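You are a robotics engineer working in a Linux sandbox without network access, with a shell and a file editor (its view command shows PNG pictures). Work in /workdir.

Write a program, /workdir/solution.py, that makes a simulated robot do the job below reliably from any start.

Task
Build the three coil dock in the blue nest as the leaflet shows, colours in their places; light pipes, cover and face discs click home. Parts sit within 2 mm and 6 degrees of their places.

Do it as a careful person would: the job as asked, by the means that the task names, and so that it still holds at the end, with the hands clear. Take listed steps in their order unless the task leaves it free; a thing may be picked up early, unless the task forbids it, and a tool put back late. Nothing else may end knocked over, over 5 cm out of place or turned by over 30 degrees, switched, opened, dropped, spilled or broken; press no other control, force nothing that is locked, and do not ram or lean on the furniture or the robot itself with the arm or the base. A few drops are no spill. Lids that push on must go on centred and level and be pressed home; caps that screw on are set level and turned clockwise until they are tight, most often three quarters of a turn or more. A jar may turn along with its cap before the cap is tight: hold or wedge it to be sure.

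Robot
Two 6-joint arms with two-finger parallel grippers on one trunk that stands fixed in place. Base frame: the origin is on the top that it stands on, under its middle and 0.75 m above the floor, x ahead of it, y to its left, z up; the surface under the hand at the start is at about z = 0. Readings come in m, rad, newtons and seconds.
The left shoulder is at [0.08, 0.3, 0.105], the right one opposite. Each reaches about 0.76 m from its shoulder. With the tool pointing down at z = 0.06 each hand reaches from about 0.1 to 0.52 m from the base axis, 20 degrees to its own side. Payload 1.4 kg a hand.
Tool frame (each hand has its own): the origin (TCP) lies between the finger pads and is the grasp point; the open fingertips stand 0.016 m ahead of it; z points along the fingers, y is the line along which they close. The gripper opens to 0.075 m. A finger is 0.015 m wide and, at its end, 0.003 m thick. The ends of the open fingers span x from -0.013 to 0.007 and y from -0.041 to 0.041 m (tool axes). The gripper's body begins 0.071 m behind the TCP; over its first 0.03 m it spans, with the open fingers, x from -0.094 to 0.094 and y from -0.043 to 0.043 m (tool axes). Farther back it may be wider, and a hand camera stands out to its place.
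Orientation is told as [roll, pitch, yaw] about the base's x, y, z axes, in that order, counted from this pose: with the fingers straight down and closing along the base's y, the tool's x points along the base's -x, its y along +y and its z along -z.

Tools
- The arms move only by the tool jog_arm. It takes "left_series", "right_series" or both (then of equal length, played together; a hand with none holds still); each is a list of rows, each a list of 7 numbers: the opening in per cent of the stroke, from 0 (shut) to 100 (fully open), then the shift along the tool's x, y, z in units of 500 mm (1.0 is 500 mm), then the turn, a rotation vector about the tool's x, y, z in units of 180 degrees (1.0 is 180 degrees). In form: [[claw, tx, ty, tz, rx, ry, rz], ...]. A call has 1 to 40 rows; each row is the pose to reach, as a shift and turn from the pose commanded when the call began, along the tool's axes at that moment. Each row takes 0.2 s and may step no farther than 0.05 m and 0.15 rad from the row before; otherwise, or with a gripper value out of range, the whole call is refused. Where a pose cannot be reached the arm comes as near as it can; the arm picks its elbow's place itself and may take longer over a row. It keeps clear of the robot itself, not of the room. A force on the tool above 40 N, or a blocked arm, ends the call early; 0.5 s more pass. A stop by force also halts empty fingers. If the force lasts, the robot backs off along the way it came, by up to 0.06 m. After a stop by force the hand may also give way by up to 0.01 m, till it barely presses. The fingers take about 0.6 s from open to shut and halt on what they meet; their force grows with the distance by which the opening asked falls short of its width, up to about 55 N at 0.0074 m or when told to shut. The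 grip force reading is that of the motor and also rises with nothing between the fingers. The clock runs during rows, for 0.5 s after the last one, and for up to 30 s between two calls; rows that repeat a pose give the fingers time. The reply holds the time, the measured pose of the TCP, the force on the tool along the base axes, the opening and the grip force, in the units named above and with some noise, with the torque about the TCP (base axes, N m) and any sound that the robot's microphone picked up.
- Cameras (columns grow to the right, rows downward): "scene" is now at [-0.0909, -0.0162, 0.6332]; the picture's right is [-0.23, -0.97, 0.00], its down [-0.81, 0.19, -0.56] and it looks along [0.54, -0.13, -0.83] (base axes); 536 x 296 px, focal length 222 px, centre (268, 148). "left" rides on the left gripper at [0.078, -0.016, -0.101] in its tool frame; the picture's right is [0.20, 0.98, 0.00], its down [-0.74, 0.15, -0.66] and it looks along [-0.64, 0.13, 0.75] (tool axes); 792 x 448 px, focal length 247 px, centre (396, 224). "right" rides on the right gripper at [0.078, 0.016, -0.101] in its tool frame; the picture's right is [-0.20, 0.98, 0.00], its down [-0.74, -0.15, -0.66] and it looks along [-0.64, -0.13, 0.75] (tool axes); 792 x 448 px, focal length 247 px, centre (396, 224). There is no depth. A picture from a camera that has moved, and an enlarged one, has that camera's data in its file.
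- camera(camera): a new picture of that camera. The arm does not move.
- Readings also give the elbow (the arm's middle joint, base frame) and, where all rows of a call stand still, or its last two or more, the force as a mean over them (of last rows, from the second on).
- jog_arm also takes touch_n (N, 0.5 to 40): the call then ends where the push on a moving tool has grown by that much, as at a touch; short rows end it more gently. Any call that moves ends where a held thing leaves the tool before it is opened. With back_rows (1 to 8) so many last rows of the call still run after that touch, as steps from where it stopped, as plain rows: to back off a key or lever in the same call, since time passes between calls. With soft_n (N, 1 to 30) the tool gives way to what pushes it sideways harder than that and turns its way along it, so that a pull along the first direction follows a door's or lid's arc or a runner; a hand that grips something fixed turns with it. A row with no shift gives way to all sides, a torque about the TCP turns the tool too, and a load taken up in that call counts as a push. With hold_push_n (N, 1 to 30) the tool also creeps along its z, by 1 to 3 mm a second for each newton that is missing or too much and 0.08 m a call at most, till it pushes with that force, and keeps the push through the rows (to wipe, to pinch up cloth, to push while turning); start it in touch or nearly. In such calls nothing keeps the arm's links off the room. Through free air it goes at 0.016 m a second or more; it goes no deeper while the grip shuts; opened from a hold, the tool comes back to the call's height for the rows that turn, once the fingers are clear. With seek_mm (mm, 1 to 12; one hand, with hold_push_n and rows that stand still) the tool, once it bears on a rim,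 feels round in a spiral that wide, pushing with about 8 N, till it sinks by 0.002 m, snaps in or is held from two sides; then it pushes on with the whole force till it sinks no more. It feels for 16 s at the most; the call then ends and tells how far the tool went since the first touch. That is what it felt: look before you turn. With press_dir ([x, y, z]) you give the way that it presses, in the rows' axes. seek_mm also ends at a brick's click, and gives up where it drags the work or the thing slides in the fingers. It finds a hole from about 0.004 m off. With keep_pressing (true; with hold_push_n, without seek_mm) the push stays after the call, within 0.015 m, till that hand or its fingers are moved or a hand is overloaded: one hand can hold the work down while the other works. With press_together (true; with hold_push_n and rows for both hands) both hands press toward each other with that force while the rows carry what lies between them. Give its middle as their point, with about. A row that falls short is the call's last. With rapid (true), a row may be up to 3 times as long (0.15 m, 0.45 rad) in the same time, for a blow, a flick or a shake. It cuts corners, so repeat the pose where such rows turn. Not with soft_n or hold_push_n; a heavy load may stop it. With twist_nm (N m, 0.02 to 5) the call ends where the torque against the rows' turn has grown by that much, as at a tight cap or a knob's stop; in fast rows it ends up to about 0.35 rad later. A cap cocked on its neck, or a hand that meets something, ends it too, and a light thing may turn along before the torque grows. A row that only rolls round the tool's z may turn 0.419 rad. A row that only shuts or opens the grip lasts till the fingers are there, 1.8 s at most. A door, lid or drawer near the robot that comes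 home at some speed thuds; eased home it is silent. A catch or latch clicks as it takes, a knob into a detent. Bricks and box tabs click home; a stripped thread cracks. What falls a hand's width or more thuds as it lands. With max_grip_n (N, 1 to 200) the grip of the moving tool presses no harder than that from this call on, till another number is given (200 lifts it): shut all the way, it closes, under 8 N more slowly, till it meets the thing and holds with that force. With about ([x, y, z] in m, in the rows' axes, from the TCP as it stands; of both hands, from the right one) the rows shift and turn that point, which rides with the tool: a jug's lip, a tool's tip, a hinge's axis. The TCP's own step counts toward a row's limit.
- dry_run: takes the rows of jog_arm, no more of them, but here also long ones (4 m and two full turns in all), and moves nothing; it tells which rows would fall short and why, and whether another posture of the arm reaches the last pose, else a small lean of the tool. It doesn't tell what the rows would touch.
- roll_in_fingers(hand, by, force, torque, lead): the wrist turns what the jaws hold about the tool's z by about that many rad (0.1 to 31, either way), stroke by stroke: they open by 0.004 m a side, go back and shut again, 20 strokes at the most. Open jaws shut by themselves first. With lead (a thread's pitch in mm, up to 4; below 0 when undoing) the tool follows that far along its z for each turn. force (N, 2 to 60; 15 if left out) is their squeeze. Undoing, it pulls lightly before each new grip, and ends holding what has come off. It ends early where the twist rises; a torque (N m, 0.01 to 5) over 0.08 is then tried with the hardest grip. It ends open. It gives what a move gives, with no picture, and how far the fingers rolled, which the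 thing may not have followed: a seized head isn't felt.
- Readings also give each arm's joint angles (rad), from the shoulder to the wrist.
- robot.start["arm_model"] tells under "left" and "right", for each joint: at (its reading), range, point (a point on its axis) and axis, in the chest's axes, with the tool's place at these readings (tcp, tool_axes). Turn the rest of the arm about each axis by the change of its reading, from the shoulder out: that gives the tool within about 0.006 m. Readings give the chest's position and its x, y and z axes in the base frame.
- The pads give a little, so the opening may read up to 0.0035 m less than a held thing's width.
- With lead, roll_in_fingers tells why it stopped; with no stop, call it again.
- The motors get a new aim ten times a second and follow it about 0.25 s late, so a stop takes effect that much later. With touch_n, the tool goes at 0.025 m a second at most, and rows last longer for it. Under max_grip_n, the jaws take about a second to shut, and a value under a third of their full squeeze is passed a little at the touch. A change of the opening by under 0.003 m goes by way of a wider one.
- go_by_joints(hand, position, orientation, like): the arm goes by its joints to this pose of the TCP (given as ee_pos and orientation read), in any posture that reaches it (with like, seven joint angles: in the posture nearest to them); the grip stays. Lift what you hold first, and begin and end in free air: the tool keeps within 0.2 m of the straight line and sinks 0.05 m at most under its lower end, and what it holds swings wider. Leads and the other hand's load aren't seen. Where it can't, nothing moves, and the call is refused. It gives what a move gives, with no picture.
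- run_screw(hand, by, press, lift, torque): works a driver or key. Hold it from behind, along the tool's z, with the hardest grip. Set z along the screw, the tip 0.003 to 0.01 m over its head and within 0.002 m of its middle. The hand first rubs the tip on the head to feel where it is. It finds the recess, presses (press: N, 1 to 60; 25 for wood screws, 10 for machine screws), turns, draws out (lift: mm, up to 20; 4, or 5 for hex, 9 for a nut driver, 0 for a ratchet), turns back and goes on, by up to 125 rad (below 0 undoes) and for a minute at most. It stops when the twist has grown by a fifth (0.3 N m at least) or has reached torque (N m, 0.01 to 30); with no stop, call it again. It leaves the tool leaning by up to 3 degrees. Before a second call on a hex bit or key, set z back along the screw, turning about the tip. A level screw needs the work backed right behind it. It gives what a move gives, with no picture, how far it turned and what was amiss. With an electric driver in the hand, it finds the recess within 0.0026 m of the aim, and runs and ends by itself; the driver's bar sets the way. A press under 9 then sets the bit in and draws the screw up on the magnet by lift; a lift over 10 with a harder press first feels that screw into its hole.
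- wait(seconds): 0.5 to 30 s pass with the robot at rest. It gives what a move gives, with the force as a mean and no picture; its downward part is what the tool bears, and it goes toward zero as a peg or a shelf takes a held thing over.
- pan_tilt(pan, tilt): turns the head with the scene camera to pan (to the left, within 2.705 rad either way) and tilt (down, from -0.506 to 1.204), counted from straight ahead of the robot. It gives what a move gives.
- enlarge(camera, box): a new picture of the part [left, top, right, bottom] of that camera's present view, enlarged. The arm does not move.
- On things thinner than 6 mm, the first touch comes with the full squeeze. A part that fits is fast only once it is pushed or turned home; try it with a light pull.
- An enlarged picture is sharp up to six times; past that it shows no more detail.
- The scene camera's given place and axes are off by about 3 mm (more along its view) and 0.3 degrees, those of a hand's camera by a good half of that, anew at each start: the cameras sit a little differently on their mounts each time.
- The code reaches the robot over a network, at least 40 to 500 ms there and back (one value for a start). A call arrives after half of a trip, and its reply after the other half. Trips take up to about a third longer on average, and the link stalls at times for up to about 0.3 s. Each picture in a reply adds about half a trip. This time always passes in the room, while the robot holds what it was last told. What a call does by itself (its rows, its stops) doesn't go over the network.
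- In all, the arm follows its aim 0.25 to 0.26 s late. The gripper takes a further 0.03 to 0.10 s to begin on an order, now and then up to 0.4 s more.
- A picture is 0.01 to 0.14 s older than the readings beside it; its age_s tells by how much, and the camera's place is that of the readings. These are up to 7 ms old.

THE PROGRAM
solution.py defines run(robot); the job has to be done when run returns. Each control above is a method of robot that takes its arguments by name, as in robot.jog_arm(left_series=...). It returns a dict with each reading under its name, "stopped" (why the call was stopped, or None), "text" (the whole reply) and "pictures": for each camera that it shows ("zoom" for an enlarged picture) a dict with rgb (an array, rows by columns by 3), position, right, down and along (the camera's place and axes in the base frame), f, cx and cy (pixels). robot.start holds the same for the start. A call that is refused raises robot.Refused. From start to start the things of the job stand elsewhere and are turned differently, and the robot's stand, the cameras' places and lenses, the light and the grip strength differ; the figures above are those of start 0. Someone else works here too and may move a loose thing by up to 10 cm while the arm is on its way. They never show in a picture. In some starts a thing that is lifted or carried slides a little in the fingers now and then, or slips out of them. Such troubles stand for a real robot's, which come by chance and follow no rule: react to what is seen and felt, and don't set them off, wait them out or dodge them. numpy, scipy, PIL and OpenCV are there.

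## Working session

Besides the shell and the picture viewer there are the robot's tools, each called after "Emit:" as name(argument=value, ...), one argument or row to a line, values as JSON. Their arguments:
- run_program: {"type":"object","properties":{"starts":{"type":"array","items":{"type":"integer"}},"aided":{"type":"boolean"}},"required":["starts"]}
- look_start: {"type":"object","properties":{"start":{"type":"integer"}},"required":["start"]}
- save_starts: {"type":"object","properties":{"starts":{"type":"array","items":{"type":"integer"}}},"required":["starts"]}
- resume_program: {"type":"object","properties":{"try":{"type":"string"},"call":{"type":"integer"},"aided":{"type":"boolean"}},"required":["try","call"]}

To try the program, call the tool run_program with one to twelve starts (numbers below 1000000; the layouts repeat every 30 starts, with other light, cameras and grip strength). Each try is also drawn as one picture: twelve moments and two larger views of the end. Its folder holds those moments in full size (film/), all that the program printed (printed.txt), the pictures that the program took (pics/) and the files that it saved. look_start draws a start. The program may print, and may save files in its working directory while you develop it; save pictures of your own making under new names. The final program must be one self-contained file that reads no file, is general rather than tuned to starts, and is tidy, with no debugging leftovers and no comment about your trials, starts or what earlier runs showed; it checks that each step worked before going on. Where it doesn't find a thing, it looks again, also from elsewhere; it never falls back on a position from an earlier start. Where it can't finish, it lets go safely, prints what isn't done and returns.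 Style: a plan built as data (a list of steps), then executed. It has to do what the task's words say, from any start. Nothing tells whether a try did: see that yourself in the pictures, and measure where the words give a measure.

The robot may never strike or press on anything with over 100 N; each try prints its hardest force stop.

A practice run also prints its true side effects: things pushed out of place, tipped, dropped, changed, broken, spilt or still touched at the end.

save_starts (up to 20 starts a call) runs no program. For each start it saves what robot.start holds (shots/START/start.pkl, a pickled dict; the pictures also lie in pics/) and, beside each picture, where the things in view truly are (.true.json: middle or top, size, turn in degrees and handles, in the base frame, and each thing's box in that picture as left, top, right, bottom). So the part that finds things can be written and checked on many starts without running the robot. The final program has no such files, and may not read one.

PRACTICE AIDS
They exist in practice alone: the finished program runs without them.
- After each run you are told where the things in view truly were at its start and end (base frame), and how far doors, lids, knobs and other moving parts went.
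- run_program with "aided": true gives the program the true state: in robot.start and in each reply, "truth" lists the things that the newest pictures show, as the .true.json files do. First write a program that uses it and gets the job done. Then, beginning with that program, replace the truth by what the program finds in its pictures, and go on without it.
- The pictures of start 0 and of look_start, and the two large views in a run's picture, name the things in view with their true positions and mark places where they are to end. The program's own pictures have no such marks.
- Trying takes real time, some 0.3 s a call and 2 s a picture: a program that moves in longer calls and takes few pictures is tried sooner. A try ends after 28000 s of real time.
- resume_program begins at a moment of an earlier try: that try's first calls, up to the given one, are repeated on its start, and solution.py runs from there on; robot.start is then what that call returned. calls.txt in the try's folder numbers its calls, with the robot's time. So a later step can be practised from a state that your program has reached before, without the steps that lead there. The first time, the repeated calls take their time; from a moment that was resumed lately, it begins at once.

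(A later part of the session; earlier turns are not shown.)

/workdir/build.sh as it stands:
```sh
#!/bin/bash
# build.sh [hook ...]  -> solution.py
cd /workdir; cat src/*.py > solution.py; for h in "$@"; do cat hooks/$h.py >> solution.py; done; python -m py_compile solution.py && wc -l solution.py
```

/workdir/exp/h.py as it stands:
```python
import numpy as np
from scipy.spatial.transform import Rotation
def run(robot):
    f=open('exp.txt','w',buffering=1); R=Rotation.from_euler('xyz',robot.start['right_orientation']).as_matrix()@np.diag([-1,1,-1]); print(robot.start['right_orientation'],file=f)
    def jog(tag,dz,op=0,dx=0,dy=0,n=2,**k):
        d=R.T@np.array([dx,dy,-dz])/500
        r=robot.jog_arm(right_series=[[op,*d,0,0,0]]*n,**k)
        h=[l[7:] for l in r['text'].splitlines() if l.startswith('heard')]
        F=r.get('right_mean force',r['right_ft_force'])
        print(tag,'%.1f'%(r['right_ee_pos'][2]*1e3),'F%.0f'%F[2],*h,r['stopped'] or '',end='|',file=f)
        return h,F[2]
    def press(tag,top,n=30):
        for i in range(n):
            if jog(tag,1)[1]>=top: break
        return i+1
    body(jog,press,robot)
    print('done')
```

```bash
cd /workdir; cat src/50_robot.py src/60_room.py
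```

```text
# ---------------------------------------------------------------- the robot

STROKE = 0.075
JOINT_STIFFNESS = np.array([190.0, 260.0, 215.0, 20.0, 20.0, 10.0])
JOINT_FRICTION = np.array([4.0, 3.5, 5.0, 6.5, 4.0, 6.0]) * 1e-3
JOINT_ERROR = np.array([17.0, 17.0, 17.0, 28.0, 33.0, 35.0]) * 1e-3
POSTURE_ERROR = np.array([3.0, 3.5, 3.0, 3.5, 3.5, 3.5]) * 1e-3
SHOULDER_SAG, COLUMN_PLAY = 0.014, 0.002


class Link:
    """Calls the robot, keeps its newest readings, and counts the parts that it has heard click home."""

    def __init__(self, robot):
        self.robot, self.reading, self.calls, self.clicks = robot, robot.start, 0, 0

    def call(self, control, **arguments):
        try:
            reply = getattr(self.robot, control)(**arguments)
        except self.robot.Refused as refusal:
            raise Trouble(f"{control} was refused: {refusal}") from refusal
        self.calls += 1
        if "left_ee_pos" in reply:
            self.reading = reply
        for line in reply["text"].splitlines():
            if line.startswith("heard"):
                self.clicks += line.count("snap") - line.count("pop")
        return reply


class Eye:
    """A camera. Its pose is known up to errors that the belief estimates."""

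    def __init__(self, link, name):
        self.link, self.name = link, name
        self.lens = Picture(link.reading["pictures"][name])

    def enlarge(self, middle, zoom):
        half = self.lens.size / zoom / 2
        middle = np.clip(middle, half, self.lens.size - half)
        box = np.rint(np.r_[middle - half, middle + half]).astype(int).tolist()
        return Picture(self.link.call("enlarge", camera=self.name, box=box)["pictures"]["zoom"])

    def picture(self, points=None):
        """The whole view, or the sharpest picture that shows the points."""
        if points is not None:
            pixels = np.clip(self.lens.project(apply(inverse(self.camera), points)), 0, self.lens.size)
            zoom = min(6.0, *(self.lens.size / (np.ptp(pixels, axis=0) + 4)))
            if zoom > 1.1:
                return self.enlarge((pixels.min(0) + pixels.max(0)) / 2, zoom)
        return Picture(self.link.call("camera", camera=self.name)["pictures"][self.name])

    def tiles(self, points):
        """Enlarged pictures that together show all the points in view."""
        zoom = int(np.ceil(650 / self.lens.f))
        pixels = self.lens.project(apply(inverse(self.camera), points))
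        cells = np.unique((pixels[self.lens.inside(pixels)] * zoom / self.lens.size).astype(int), axis=0)
        return [self.enlarge((cell + 0.5) * self.lens.size / zoom, 0.95 * zoom) for cell in cells]


class Head(Eye):
    def __init__(self, link, belief):
        super().__init__(link, "scene")
        self.belief, self.error, self.told = belief, np.eye(4), self.lens.pose
        belief.renew(self, spread_of(0.4 * DEG, 0.4 * DEG, 4 * MM, 6 * MM))

    @property
    def camera(self):
        return self.told @ self.error

    def correct(self, step):
        self.error = moved(self.error, step)

    def pull(self, place):
        return -carry_steps(inverse(self.camera) @ place)

    def turn_to(self, pan, tilt):
        self.link.call("pan_tilt", pan=float(pan), tilt=float(tilt))
        self.told = self.picture().pose
        self.belief.loosen(self, spread_of(0.1 * DEG, 0.1 * DEG, 0.5 * MM, 0.5 * MM))


class Arm(Eye):
    """An arm and its hand's camera. Poses and joint angles are the true ones, as far as known."""

    def __init__(self, link, belief, hand):
        super().__init__(link, hand)
        self.belief, self.held, self.grip = belief, None, None
        self.calibrated = self.oriented = self.short = self.slipped = False
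        self.aim, self.aim_known = read_pose(link.reading, hand), False
        self.mount = inverse(self.aim) @ self.lens.pose
        self.opening = STROKE
        self.errors, self.play = np.zeros((2, 6)), 0.0
        self.errors[0, 1] = SHOULDER_SAG
        self.friction, self.bias = JOINT_FRICTION.copy(), np.zeros(6)
        belief.renew(self, np.diag(np.r_[JOINT_ERROR, POSTURE_ERROR] ** 2))

    def read(self, what):
        return self.link.reading[f"{self.name}_{what}"]

    @property
    def motors(self):
        angles = joints_for(self.name, read_pose(self.link.reading, self.name))
        return np.delete(self.read("joint angles"), 2) if angles is None else angles

    @property
    def offsets(self):
        return self.errors.sum(0) + np.r_[self.play, np.zeros(5)]

    @property
    def joints(self):
        return self.motors + self.offsets

    @property
    def tool(self):
        return forward(self.name, self.joints)

    @property
    def camera(self):
        return self.tool @ self.mount

    def correct(self, step):
        self.errors += step.reshape(2, 6)

    def pull(self, place):
        """How the errors of this arm change the pose in which it sees something at that place."""
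        _, axes, points = linkage(self.name, self.joints)
        back = place[:3, :3].T
        return -np.tile(np.vstack([back @ axes.T, back @ np.cross(axes, place[:3, 3] - points).T]), 2)

    def calibrate(self):
        """Finds how the camera sits on the hand from the outline of the open fingers."""
        self.set_opening(STROKE)
        guess = inverse(self.mount)
        carry = carry_steps(guess)
        spread = carry @ spread_of(0.17 * DEG, 0.17 * DEG, 1.7 * MM, 1.7 * MM) @ carry.T
        outline = finger_outline(self.read("gripper_width") / 2 / MM)
        fit = Fitter([self.enlarge(self.lens.centre, 2.2)], outline).refine(guess, spread, 2 * MM)
        if fit.support > 0.7:
            self.mount, self.calibrated = inverse(fit.pose), True
        return self.calibrated

    def send(self, aims, **options):
        """Commands poses in the frame of the readings, one row each."""
        for first in range(0, len(aims), 40):
            steps = [step_between(self.aim, aim) for aim in aims[first:first + 40]]
            rows = [[100 * self.opening / STROKE, *(step[3:] / 0.5), *(step[:3] / np.pi)]
                    for step in steps]
            reply = self.link.call("jog_arm", **{self.name + "_series": np.array(rows).tolist()},
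                                   **options)
            self.aim = aims[first + len(rows) - 1]
            self.short, self.slipped = "out of reach" in reply["text"], "left the tool" in reply["text"]
            if reply["stopped"] or self.short:
                self.aim, self.aim_known = read_pose(reply, self.name), False
                break
        return reply

    def set_opening(self, opening, **options):
        self.opening = min(opening, STROKE)
        return self.send([self.aim] * 2, **options)

    def closed_on(self, grip):
        off = self.read("gripper_width") / MM - 0.975 * grip.width + 0.5
        return abs(off) < 1.7 + 0.025 * grip.width and not self.slipped

    def renew_aim(self):
        """After a stop the commanded pose is unknown; in free air it can be set afresh."""
        if not self.aim_known:
            angles = Rotation.from_matrix(self.aim[:3, :3] @ TOOL_DOWN).as_euler("xyz")
            with suppress(Trouble):
                self.link.call("go_by_joints", hand=self.name, position=self.aim[:3, 3].tolist(),
                               orientation=angles.tolist())
                self.aim_known = True

    def follow(self, path, push=0.0, free=True, bearing=False):
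        """Moves through joint angles, a row each, leading each joint by its friction.

        The last rows build up a push (newtons, downward) at the tool's point; if bearing, all rows keep it.
        """
        before, motors = self.joints, self.motors
        path = np.array(path)
        ways, aims, play = np.zeros(6), [], self.play
        for here, there in zip([before, *path], path):
            ways = np.where(np.abs(there - here) > 1e-4, np.sign(there - here), ways)
            ways[np.abs(there - before) < 4e-4] = 0
            play = -ways[0] * COLUMN_PLAY if ways[0] else play
            lead = self.bias + ways * self.friction
            aims.append(there - self.errors.sum(0) - np.r_[play, np.zeros(5)] + lead)
        tool, axes, points = linkage(self.name, path[-1])
        bend = -push * np.cross(axes, tool[:3, 3] - points)[:, 2] / JOINT_STIFFNESS
        aims += [aims[-1] + share * bend for share in ((0.4, 0.8, 1, 1, 1) if push and not bearing else (0,))]
        reply = self.send([forward(self.name, np.clip(aim + bearing * bend, JOINT_LOW, JOINT_HIGH)) for aim in aims])
        turned = self.motors - motors
        self.play = np.clip(self.play - turned[0], -COLUMN_PLAY, COLUMN_PLAY)
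        if ways[0] and abs(turned[0]) > 4 * COLUMN_PLAY:
            self.play = play
        self.drift(turned)
        if reply["stopped"]:
            raise Trouble(f"the {self.name} arm was stopped: {reply['stopped']}")
        if free and self.aim_known:
            miss = np.where((ways != 0) & (turned * ways > 1e-3), aims[-1] - self.motors - lead, 0)
            miss = miss.clip(-0.01, 0.01)
            self.bias += 0.2 * miss
            self.friction = np.clip(self.friction + 0.2 * ways * miss, 0.5 * JOINT_FRICTION,
                                    3 * JOINT_FRICTION)
        return reply

    def drift(self, turned):
        """The errors that go with the posture fade as the arm moves, and new ones come."""
        keep = np.exp(-np.linalg.norm(turned[1:]) / 0.6)
        fresh = POSTURE_ERROR ** 2 * (1 - keep ** 2) + 0.3e-3 ** 2
        fresh[0] += min(abs(turned[0]), 0.7 * COLUMN_PLAY) ** 2
        self.errors[1] *= keep
        self.belief.renew(self, np.diag(np.r_[np.zeros(6), fresh]),
                          [(self, np.diag(np.repeat([1, keep], 6)))])

    def line(self, goal, pace=8 * MM, **options):
        """Takes the tool straight to a pose, at so much a row, slowing toward the end."""
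        start = self.tool
        step = step_between(start, goal)
        rows = 1 + int(1.4 * max(np.linalg.norm(step[3:]) / pace, np.linalg.norm(step[:3]) / 0.06))
        shares = np.sin(np.pi / 2 * np.arange(1, rows + 2) / (rows + 1))
        path = [joints_for(self.name, moved(start, share * step)) for share in shares]
        if any(joints is None for joints in path):
            raise Trouble("a straight move is out of reach")
        return self.follow(path, **options)

    def travel(self, corners):
        """Goes through free air by way of joint angles, speeding up and slowing down gently."""
        corners = np.array([self.joints, *corners])
        lengths = np.abs(np.diff(corners, axis=0)) / (0.05, 0.05, 0.06, 0.08, 0.08, 0.1)
        along = np.r_[0, np.cumsum(np.linalg.norm(lengths, axis=1) + 1e-6)]
        rows = 3 + int(1.3 * along[-1])
        times = np.arange(1, rows + 1) / rows
        spots = along[-1] * (times - 0.3 * np.sin(WHOLE * times) / WHOLE)
        self.renew_aim()
        self.follow(np.array([np.interp(spots, along, angles) for angles in corners.T]).T)
        if self.short and np.abs(self.joints - corners[-1]).max() > 0.05:
            raise Trouble(f"the {self.name} arm fell short on its way")
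        self.renew_aim()

    def rise(self, height):
        """Lifts the tool, as far toward that height as the arm can."""
        for share in (1, 0.7, 0.4):
            goal = drawn_back(self.tool, share * height)
            joints = joints_for(self.name, goal)
            if joints is not None and (JOINT_LOW < joints).all() and (joints < JOINT_HIGH).all():
                self.line(goal, 5 * MM)
                return


# ---------------------------------------------------------------- keeping clear of things

SPARE, CLUTTER = 5 * MM, 28 * MM
UPRIGHT = np.radians([0, 8, -8, 15, -15, 22, -22])
PITCHES = np.r_[UPRIGHT, np.radians([30, -30, 35, 40, -38, 45, -45, -50, -55])]
PARKED = np.array([0.0, -0.7, 1.55, 0.6, np.pi / 2, 1.4])
PAD = np.array([(x, 0, z) for x in np.linspace(-10.5, 5, 32) for z in np.linspace(-6, 16.5, 46)])
FINGER_BALLS = np.array([(x, y, z, radius) for z, y, radius, xs in (
    (14.8, 1.5, 1.7, (-9, -5, -1, 3.5)), (10, 2, 2.4, (-10, -5.5, -1, 4)), (3, 2.5, 3.5, (-13, -5, 3)),
    (-6, 3, 4.5, (-19, -9, 2)), (-16, 4.5, 6, (-24, -12, 1)), (-30, 7.5, 9, (-32, -17, -2)),
    (-50, 12, 14, (-42, -24, -6))) for x in xs])
BODY_BALLS = np.array([(x, y, -88, 24) for x in (-72, -44, -14) for y in (-34, 0, 34)]
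                      + [(-44, 0, -125, 36), (-44, 0, -166, 40), (15, 0, -122, 14), (45, 0, -112, 18)])

# The robot keeps these balls of its left hand, whatever the opening, out of rods (ends, radius) round
# its own base, the other arm and the mast. For the right hand the rods are mirrored.
GUARDED = np.array([(x, side * y, z, radius) for side in (-1, 1) for x, y, z, radius in (
    (6, 42, -1, -1), (-20, 39, -9, 4), (2, 47, -27, 4), (-2, 52, -53, 9), (-48, 31, -60, 30),
    (-85, 53, -64, 7), (-69, 22, -102, 29), (-44, 21, -118, 38), (82, 20, -144, 16))]) * MM
GUARDS = np.array([(60, 228, 37, 60, 372, 37, 50), (60, -228, 37, 60, -372, 37, 52),
                   (80, -300, 105, -90, -300, 307, 57), (3, 0, 0, 3, 0, 35, 57),
                   (35, 0, 20, -75, 0, 300, 30)]) * MM

Carry = namedtuple("Carry", "cost thing arm grip grasp source target")


def cheapest(carries):
    return min(filter(None, carries), key=lambda carry: carry.cost, default=None)


def above(frame, height):
    return frame @ level(0, 0, height)


def hover_of(thing, grip):
    """How far above its grasp the hand first stops to look at a part."""
    return (thing.kind.size[2] - grip.tips + 22) * MM


def grasp_pose(grip, yaw, pitch):
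    """The tool's pose in a part's frame, leaning about the line along which the fingers close."""
    rotation = turn_y(-pitch) @ TOOL_DOWN
    pad = PAD @ rotation.T
    rise = grip.tips - pad[:, 2].min()
    touching = (pad[:, 2] + rise <= grip.top) & (pad[:, 2] + rise >= 0)
    return level(grip.x * MM, 0, 0, yaw) @ pose(rotation, np.r_[-pad[touching, 0].mean(), 0, rise] * MM)


def rolled(grasp, grip, sign=1):
    """The grasp with the grip's roll: about the tool's x, through the middle of the grip."""
    pivot = pose(None, grip.middle)
    return pivot @ pose(turn(sign * grip.roll * DEG * grasp[:3, 0])) @ inverse(pivot) @ grasp


def hand_balls(arm, opening):
    """Balls (x, y, z, radius) that fill the hand, in the tool's frame: the fingers come first."""
    finger = FINGER_BALLS * MM + (0, opening / 2, 0, 0)
    return np.vstack([finger, finger * (1, -1, 1, 1), BODY_BALLS * MM, np.r_[arm.mount[:3, 3], 15 * MM]])


def part_balls(kind, where):
    """Points on the underside and the top of a part."""
    length, width, height = np.array(kind.size) * MM
    xs, ys = np.linspace(-length, length, 3 + int(length / 0.012)), np.linspace(-width, width, 3)
    points = [(x, y, z) for x in xs for y in ys for z in (0, height)]
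    return np.c_[apply(where, points), np.zeros(len(points))]


def placed_balls(where, balls):
    return np.c_[apply(where, balls[:, :3]), balls[:, 3]]


def arm_balls(hand, joints):
    """The tool's pose, and balls that fill the upper arm (the first five), forearm and wrist."""
    tool, axes, points = linkage(hand, joints)
    shares = np.linspace(0, 1, 5)[:, None]
    middles = np.vstack([points[1] + shares * (points[2] - points[1]),
                         points[2] + shares[1:] * (points[3] - points[2]),
                         points[4] + 0.045 * SIDE[hand] * axes[4]])
    return tool, np.c_[middles, [0.042] * 4 + [0.06] + [0.045] * 4 + [0.04]]


def ball_gap(a, b):
    return (np.linalg.norm(a[:, None, :3] - b[:, :3], axis=2) - a[:, 3:] - b[:, 3]).min()


def guard_gap(arm, joints):
    """How far the hand is from where the robot would refuse to take it, for fear of meeting itself."""
    tool, _, points = linkage(arm.name, joints - arm.errors[0])
    rods = np.vstack([GUARDS * SIDE[arm.name] ** np.array([0, 1, 0, 0, 1, 0, 0]),
                      np.r_[points[1], points[2], 54 * MM]])
    offsets, spans = apply(tool, GUARDED[:, :3])[:, None] - rods[:, :3], rods[:, 3:6] - rods[:, :3]
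    shares = ((offsets * spans).sum(2) / (spans ** 2).sum(1)).clip(0, 1)
    return (np.linalg.norm(offsets - shares[..., None] * spans, axis=2) - rods[:, 6] - GUARDED[:, 3:]).min()


def robot_stand():
    s = Shape()
    s.drum(0, 0, 54, 0, 47)
    s.box(-36, 36, -36, 36, 0, 63)
    s.drum(0, 0, 34, 0, 106)
    s.hull(np.vstack([circle(23, 106), circle(25, 300, x=-75)]))
    s.drum(-90, 0, 50, 290, 700)
    for y in (-300, 300):
        s.drum(60, y, 42, 0, 90)
        s.box(15, 95, y - 102, y + 102, 0, 5)
    return s


STAND = robot_stand()


class Room:
    """Plans grasps and ways that keep an arm, and what it holds, clear of everything else."""

    def __init__(self, arms, things):
        self.arms, self.things = arms, things
        self.fixtures, self.spurned = [(STAND, np.eye(4))], []

    def fence(self, low, high):
        """Keeps the arms over the bench: there may be walls beside it and machines behind it."""
        s, (_, right), (far, left) = Shape(), low / MM, high / MM
        s.box(far - 20, 2000, -2000, 2000, 0, 2000)
        s.box(-2000, 2000, -2000, right - 70, 0, 2000)
        s.box(-2000, 2000, left + 70, 2000, 0, 2000)
        self.fixtures[1:] = [(s, np.eye(4))]

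    def gaps(self, balls, ignore=(), ground=0.0):
        """How far each ball stays from the ground and from all that is known to lie on the bench."""
        gap = balls[:, 2] - ground
        lying = [(t.shape, t.pose) for t in self.things if not t.holder and t not in ignore]
        for shape, where in self.fixtures + lying:
            local = apply(inverse(where), balls[:, :3])
            outside = np.maximum(shape.bounds[0] - local, local - shape.bounds[1]).max(1)
            near = outside < balls[:, 3] + 0.04
            if near.any():
                gap[near] = np.minimum(gap[near], shape.distances(local[near]))
        return gap - balls[:, 3]

    def body_gap(self, arm, path, carried, ignore=(), ground=0.0):
        """The least gap of the arm's links and of balls that its tool carries, along a path."""
        least, moving = np.inf, []
        for joints in path:
            tool, links = arm_balls(arm.name, joints)
            balls = placed_balls(tool, carried)
            least = min(least, ball_gap(balls, links[:5]) + 4 * MM, guard_gap(arm, joints) + 4 * MM)
            moving += [balls, links[3:]]
        moving = np.vstack(moving)
        for other in self.arms:
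            if other is not arm:
                least = min(least, ball_gap(moving, arm_balls(other.name, PARKED)[1]))
        return min(least, self.gaps(moving, ignore, ground).min())

    @staticmethod
    def reach(arm, tool, margin=0.04):
        """Joint angles for a tool pose, if it is well within reach."""
        joints = joints_for(arm.name, tool)
        if joints is None or joints[2] < FOREARM_BEND + 8 * margin:
            return None
        if np.linalg.norm(apply(tool, -WRIST_TO_TOOL)[:2] - column(arm.name)[:2]) < 0.05:
            return None
        motors = joints - arm.errors[0]
        return joints if (np.minimum(motors - JOINT_LOW, JOINT_HIGH - motors) > margin).all() else None

    def raised(self, arm, joints, height, outward):
        """The arm with its tool so much higher and farther out, leaning outward if it must. Or None."""
        tool, axes, _ = linkage(arm.name, joints)
        position = tool[:3, 3] + height * UP + outward * np.cross(axes[1], UP)
        for lean in np.arange(0, 0.9, 0.05):
            if (found := self.reach(arm, pose(turn(-lean * axes[1]) @ tool[:3, :3], position), 0.02)) is not None:
                return found
        return None

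    def way(self, arm, goal):
        """Corners of a way to the goal's joint angles: up, over, and down. None if there is no way."""
        start, carried = arm.joints, hand_balls(arm, arm.opening)
        if arm.held:
            carried = np.vstack([hand_balls(arm, arm.read("gripper_width")),
                                 part_balls(arm.held.kind, arm.held.pose)])

        def gap(a, b, ground=CLUTTER):
            count = 2 + int(np.abs(b - a).max() / 0.04)
            return self.body_gap(arm, np.linspace(a, b, count), carried, ground=ground)

        def lifts(joints):
            """Higher and higher postures near these joint angles that come no nearer to anything."""
            found, least = [joints], min(gap(joints, joints, 0) - 2 * MM, 10 * MM)
            for height in (0.02, 0.04, 0.07, 0.11):
                options = []
                for slant in (0, 0.5, 1, 2, -0.5):
                    up = self.raised(arm, joints, height, slant * height)
                    if up is not None and gap(joints, up, 0) > least:
                        options.append((gap(up, up, 0), up))
                        if options[-1][0] > 15 * MM:
                            break
                found.append(max(options, key=lambda option: option[0], default=(0, found[-1]))[1])
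            return found

        def lowered(legs):
            """A part is carried low, so that it does not fall far if it slips."""
            spots = [legs[0]]
            for a, b in zip(legs, legs[1:]):
                spots += list(np.linspace(a, b, 2 + int(np.abs(b - a).max() / 0.25))[1:])
            for drop, k in itertools.product((0.04, 0.02, 0.02, 0.01, 0.005), range(1, len(spots) - 1)):
                low = self.raised(arm, spots[k], -drop, 0)
                if low is not None and min(gap(spots[k - 1], low), gap(low, spots[k + 1])) > 15 * MM:
                    spots[k] = low
            return spots

        ups, downs, random = lifts(start), lifts(goal), np.random.default_rng(0)
        for margin in (15 * MM, 7 * MM, 2 * MM):
            starts = [i for i, up in enumerate(ups) if gap(up, up) > margin]
            ends = [j for j, down in enumerate(downs) if gap(down, down) > margin]
            pairs = [(ups[i], downs[j]) for i, j in sorted(itertools.product(starts, ends), key=sum)]
            detours = (self.detour(arm, *random.choice(pairs), random, boldness)
                       for boldness in np.linspace(0.3, 1.8, 150) if pairs)
            for legs in itertools.chain(pairs, filter(None, detours)):
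                if all(gap(a, b) > margin for a, b in zip(legs, legs[1:])):
                    return [*(lowered(legs) if arm.held else legs), goal]
        return None

    def detour(self, arm, start, goal, random, boldness):
        """A way by two more postures, higher up and mostly drawn in toward the arm's column. Or None."""
        outward, rise, corners = random.uniform(-0.2, 0.08) * boldness, random.uniform(0, 0.1) * boldness, []
        for share in np.sort(random.uniform(-0.2, 1.2, 2).clip(0, 1)):
            joints = start + share * (goal - start)
            joints[5] = start[5] + random.uniform(-0.3, 1.3) * (goal[5] - start[5])
            corners.append(self.raised(arm, joints, rise, outward))
        return None if any(corner is None for corner in corners) else [start, *corners, goal]

    def lookout(self, arm, point):
        """A tool pose from which the hand's camera sees a point well, or None."""
        options = []
        for yaw, pitch, distance, aside in itertools.product(np.arange(0, WHOLE, 15 * DEG), np.arange(-0.4, 0.7, 0.2),
                                                             (0.27, 0.33, 0.4), (0, -0.6, 0.6)):
            tool = pose(turn_z(yaw) @ turn_y(-pitch) @ TOOL_DOWN)
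            ray = np.array([aside, -0.37, 1])
            tool[:3, 3] = point - apply(tool @ arm.mount, distance * ray / np.linalg.norm(ray))
            if (joints := self.reach(arm, tool, 0.08)) is not None:
                options.append((abs(pitch) + 4 * distance + abs(aside) + 0.4 * abs(joints[5]), joints))

        def clear(joints):
            tool, links = arm_balls(arm.name, joints)
            return (not Balls(links[:9]).hides(point[None], apply(tool, arm.mount[:3, 3]), 10 * MM)[0]
                    and self.body_gap(arm, [joints], hand_balls(arm, STROKE)) > 0.025)

        postures = filter(clear, (joints for _, joints in sorted(options, key=lambda option: option[0])))
        return next((forward(arm.name, joints) for joints in itertools.islice(postures, 0, 12, 4)
                     if self.way(arm, joints)), None)

    def stance_cost(self, arm, thing, frame, grip, grasp, rise):
        """How awkward it is to have the hand at a part in that frame, and up to rise above it.

        A stance that was spurned, since something went wrong in it, costs more.
        """
        tools = [drawn_back(frame @ grasp, height) for height in (0, rise / 3, rise)]
        path = [self.reach(arm, tool, margin) for tool, margin in zip(tools, (0.04, 0.03, 0.015))]
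        if any(joints is None for joints in path):
            return np.inf
        fingers, body = np.split(hand_balls(arm, grip.width * MM + 2 * SPARE), [2 * len(FINGER_BALLS)])
        finger_gap = self.gaps(np.vstack([placed_balls(tool, fingers) for tool in tools]), [thing]).min()
        body_gap = self.body_gap(arm, path, body, [thing])
        if not thing.holder:
            body_gap = min(body_gap, (thing.shape.distances(apply(grasp, body[:, :3])) - body[:, 3]).min())
        if finger_gap < -0.5 * MM or body_gap < 4 * MM:
            return np.inf
        slack = np.minimum(path - JOINT_LOW, JOINT_HIGH - path).min()
        stretch = min(path[0][2], path[-1][2]) - FOREARM_BEND
        spurns = sum(np.abs(step_between(tools[0], tool) / (0.5, 0.5, 0.5, 0.03, 0.02, 0.07)).max() < 1
                     for tool in self.spurned)
        return (2 * np.exp(-finger_gap / (2 * MM)) + 2 * np.exp(-body_gap / (10 * MM)) + 2 * spurns ** 2
                + 0.5 * np.exp(-slack / 0.08) + 3 * np.exp(-stretch / 0.3) + 0.05 * abs(path[0][5]))

    def touches(self, thing, frame, spots, pitches=UPRIGHT, rolls=(0,)):
        """Ways to set the shut fingers on one of the spots of a part's top, the handiest first."""
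        height, options = thing.kind.size[2], []
        for arm, pitch, roll, yaw in itertools.product(self.arms, pitches, rolls, np.arange(0, WHOLE, 15 * DEG)):
            grip = Grip(0, height, height + 0.5, roll=roll)
            base = 5 * pitch ** 2 + abs(roll) / 20 + 0.5 * np.linalg.norm((arm.tool - frame)[:3, 3])
            for spot in spots:
                grasp = level(*spot) @ rolled(grasp_pose(grip, yaw, pitch), grip)
                if (cost := self.stance_cost(arm, thing, frame, grip, grasp, 25 * MM)) < np.inf:
                    cost += base + np.linalg.norm(np.subtract(spot, spots[0])) / (4 * MM)
                    options.append(Carry(cost, thing, arm, grip, grasp, frame, frame))
        return sorted(options, key=lambda option: option.cost)

    def carry(self, thing, source, target, rise, pitches=UPRIGHT, yaw_step=15):
        """The handiest way for one arm to take a part from one frame to another, or None."""
        best = None
        for pitch, grip, arm in itertools.product(pitches, thing.kind.grips, self.arms):
            base = 3 * thing.kind.grips.index(grip) + 2.5 * (pitch / 0.5) ** 2
            if best and base >= best.cost:
                continue
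            yaws = np.radians(grip.yaws or range(0, 360, yaw_step))
            grasps = [grasp_pose(grip, yaw, pitch) for yaw in yaws]
            takes = [self.stance_cost(arm, thing, source, grip, rolled(g, grip), hover_of(thing, grip))
                     for g in grasps]
            if min(takes) == np.inf:
                continue
            puts = [self.stance_cost(arm, thing, target, grip, g, rise) for g in grasps]
            for i, j in itertools.product(range(len(yaws)), repeat=2):
                cost, period = base + takes[i] + puts[j], thing.kind.period
                alike = not period or abs(wrapped(yaws[j] - yaws[i], period)) < 0.01
                if alike and cost < (best.cost if best else np.inf):
                    best = Carry(cost, thing, arm, grip, rolled(grasps[i], grip), source,
                                 target @ level(0, 0, 0, yaws[j] - yaws[i]))
        return best
```

```bash
cd /workdir; cat hooks/log.py; cat sum.py; cat seg.sh
```

```text
# ======================= development hooks (not part of the final program)
import pickle, time, os, traceback, json
np.set_printoptions(precision=2, suppress=True, linewidth=220)
LOG = open("log.txt", "w", buffering=1); os.makedirs("ov", exist_ok=True); T0 = time.time()
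class D: calls = 0; n = 0; B = None; last_truth = []; fits = []; scans = 0
def log(*a): print("[%d %.0fs]" % (D.calls, time.time() - T0), *a, file=LOG)
def fmt(s): return "r(%.1f %.1f %.1f) t(%.1f %.1f %.1f)" % (*(s[:3] / DEG), *(s[3:] / MM))
def raw(p): return dict(png=cv2.imencode(".jpg", p.rgb, [cv2.IMWRITE_JPEG_QUALITY, 97])[1], f=p.f, c=p.centre, pose=p.pose)
def wrap(cls):
    def deco(f):
        old = getattr(cls, f.__name__); setattr(cls, f.__name__, lambda *a, **k: f(old, *a, **k))
    return deco
def print(*a, _p=print, **k):
    if k: _p(*a, **k)
    else:
        _p(*a); log("PRINT", *a)
        if D.B is not None and str(a[0]).startswith("Trouble"): dump_state()
class SP(pickle.Pickler):
    def persistent_id(self, o):
        if o is D.B.link.robot: return ("robot", "")
        if isinstance(o, Kind): return ("kind", o.name)
        if isinstance(o, Shape):
            for k in [NEST, LEAFLET] + [s.kind for s in PLAN]:
                if o is k.shape: return ("shape", k.name)
        if isinstance(o, type) and globals().get(o.__name__) is o and o.__module__ == Kind.__module__: return ("cls", o.__name__)
        if isinstance(o, np.ndarray) and o.ndim == 3 and o.size > 1e5: return ("robot", "")
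def dump_state():
    try:
        with open("state%d.pkl" % D.calls, "wb") as f: SP(f).dump(D.B)
    except Exception as e: log("dump failed", repr(e))
@wrap(Link)
def call(old, self, control, **k):
    r = old(self, control, **k); D.calls += 1
    if D.calls > 1400: raise SystemError("too long")
    if "truth" in r and r["truth"]: D.last_truth = r["truth"]["things"] if isinstance(r["truth"], dict) else r["truth"]
    extra = [l for l in r["text"].split("\n") if not l.startswith(("time_s", "left_", "right_", "chest", "head pan", "left joints", "right joints", "taken")) and "times; it has" not in l and "stops so far" not in l and l.strip()]
    if extra or r.get("stopped"): log("  !!", control, r.get("stopped"), extra)
    return r
def overlay(fitter, where):
    seen = list(fitter.seen(where)); p, rows = max(seen, key=lambda s: len(s[1])) if seen else (fitter.pictures[0], np.zeros((0, 12)))
    im = (255 * (p.rgb / 255.) ** .7).astype("uint8").copy()
    for u, v in p.project(apply(where, rows[:, :3])):
        cv2.circle(im, (int((u - .5) * 16), int((v - .5) * 16)), 14, (255, 0, 0), -1, cv2.LINE_AA, 4)
    return im, p
@wrap(Fitter)
def locate(old, self, guess, spread):
    f = old(self, guess, spread); D.fits.append((self, guess, spread, f)); return f
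@wrap(Scene)
def sight(old, self, eye, pictures, thing, *a, **k):
    D.fits = []; D.B = self; t = time.process_time(); r = old(self, eye, pictures, thing, *a, **k); D.n += 1
    F, g, sp, f = D.fits[-1] if r is None or r is D.fits[-1][3] else D.fits[0]
    log("  see#%d" % D.n, eye.name, thing.kind.name, "HELD" if thing.holder else "", "OK" if r else "FAIL", " ".join("%.2f" % x[3].support for x in D.fits), "n=%d" % f.count, fmt(f.step), "cpu %.1f" % (time.process_time() - t))
    im, p = overlay(F, f.pose); D.fits = []
    cv2.imwrite("ov/%03d.jpg" % D.n, im[..., ::-1], [cv2.IMWRITE_JPEG_QUALITY, 85])
    plain = lambda x: tuple(plain(y) for y in x) if isinstance(x, tuple) else [plain(y) for y in x] if isinstance(x, list) else x
    pickle.dump(dict(kind=thing.kind.name, held=bool(thing.holder), pics=[raw(p)], guess=g, spread=sp, pose=f.pose, support=f.support, eye=eye.name, camera=eye.camera,
                     blinds=[(s.rows if isinstance(s, Balls) else plain(s.solids), w) for s, w in F.blinds], tool=inverse(eye.mount) if eye is not self.head else None), open("ov/%03d.pkl" % D.n, "wb"))
    return r
@wrap(Scene)
def try_out(old, self, eye, pictures, kind, where):
    m = old(self, eye, pictures, kind, where); D.fits = []
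    if m > .55: log("  try", eye.name, kind.name, np.round(where[:2, 3], 3), "yaw %.0f" % (yaw_of(where) / DEG), "%.2f" % m)
    return m
@wrap(Eye)
def tiles(old, self, points):
    r = old(self, points); D.scans += 1; pickle.dump(dict(eye=self.name, camera=self.camera, pics=[raw(p) for p in r]), open("scan%d.pkl" % D.scans, "wb")); log("SCAN", D.scans, self.name, len(r)); return r
@wrap(Scene)
def survey(old, self, needed):
    old(self, needed); log("SURVEYED missing", [k.name for k in self.missing().elements()])
    D.vain = getattr(D, "vain", 0) + bool(self.missing()[needed])
    if D.vain > 2: raise SystemError("search in vain")
    if D.scans < 12: log("  things", [(t.kind.name[:7], *np.round(t.pose[:2, 3], 2).tolist()) for t in self.things])
@wrap(Arm)
def follow(old, self, path, push=0.0, free=True, **k):
    before = self.motors; r = old(self, path, push, free, **k)
    goal = forward(self.name, path[-1]); e = self.tool[:3, 3] - goal[:3, 3]
    F = r.get(self.name + "_mean force", r[self.name + "_ft_force"])
    log("  move", self.name, "n=%d" % len(path), "push %g" % push if push else "", "at", np.round(self.tool[:3, 3] / MM, 1), "err", np.round(e / MM, 1), "dq", np.round((self.joints - path[-1]) * 1e3).astype(int), "F", np.round(F, 0), "w %.1f" % (self.read("gripper_width") / MM))
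    return r
@wrap(Arm)
def set_opening(old, self, o, **k):
    r = old(self, o, **k); log("  grip", self.name, "%.1f -> %.1f" % (o / MM, self.read("gripper_width") / MM), "N", self.read("finger_force")); return r
@wrap(Builder)
def approach(old, self, c):
    t = c.source @ c.grasp; u = c.target @ c.grasp
    log("TAKE", c.thing.kind.name, c.thing.pose[:3, 3].round(3).tolist(), "tilt %.0f" % (angle_between(c.source[:3, 2], UP) / DEG), "to", c.target[:3, 3].round(3).tolist(), c.arm.name, "grip %d" % c.thing.kind.grips.index(c.grip), "cost %.1f" % c.cost, "pitch %.0f" % (np.arcsin(-c.grasp[2, 0]) / DEG), "yaw %.0f -> %.0f" % (yaw_of(t @ pose(TOOL_DOWN)) / DEG, yaw_of(u @ pose(TOOL_DOWN)) / DEG))
    return old(self, c)
@wrap(Builder)
def insert(old, self, step, c, nudge):
    r = old(self, step, c, nudge); log("INSERT", step.kind.name, r, np.round(nudge[:2] / MM, 1) if nudge.any() else "", "clicks %d/%d" % (self.link.clicks, len(self.clicking)), fmt(step_between(twin(self.seat_of(step), c.thing.place, step.kind.period), c.thing.place))); return r
@wrap(Builder)
def check(old, self, arm, step, thing, *a):
    try: return old(self, arm, step, thing, *a)
    finally: log("CHECK", thing.kind.name, fmt(step_between(twin(self.seat_of(step), thing.pose, thing.kind.period), thing.pose)))
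@wrap(Builder)
def press(old, self, step, x): log("PRESS", step.kind.name, step.x, x); return old(self, step, x)
@wrap(Builder)
def set_down(old, self, *a): log("SETDOWN"); return old(self, *a)
_run = run
def run(robot):
    try: _run(robot)
    except Exception: log(traceback.format_exc()); print("CRASH")
    log("END cpu %.0f" % time.process_time())
import sys,glob,re
# sum.py run [starts]: troubles and oddities per try
for f in sorted(glob.glob('/workdir/runs/%s_start*/log.txt'%sys.argv[1]),key=lambda f:int(f.split('start')[1].split('/')[0])):
    s=f.split('start')[1].split('/')[0]
    if len(sys.argv)>2 and s not in sys.argv[2:]: continue
    print('==',s); last=''
    for l in open(f):
        l=re.sub(r'^\[(\d+) \d+s\] *',r'\1 ',l.strip())
        if 'stops so far' in l:
            l=re.sub(r",? ?'[^']*stops so far[^']*'",'',l)
            if l.endswith('None []'): continue
        if ' TAKE ' in l: last=l
        if re.search(r"PRINT|PRESS|SETDOWN|INSERT .* False|SURVEYED missing \['|Error|END",l) or ('!!' in l and "['heard: snap']" not in l): print('  ',l[:150])
#!/bin/bash
# seg.sh run_start from to
awk -v a=$2 -v b=$3 '{n=substr($1,2)+0} n>=a&&n<=b' /workdir/runs/${1/_/_start}/log.txt | grep -v "stops so far.*None\|None \['stops so far\|  try " | sed -E 's/^\[([0-9]+) [0-9]+s\] */\1 /; s/ cpu.*//; s/ dq \[[^]]*\]//; s/  +/ /g' | cut -c1-${4:-150}
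```

```bash
cd /workdir; ./build.sh log; rm -rf /tmp/src_035; cp -r src /tmp/src_035; df -h /workdir | tail -1
```

```text
2475 solution.py
/dev/vda        252G   15G   67G  18% /
```

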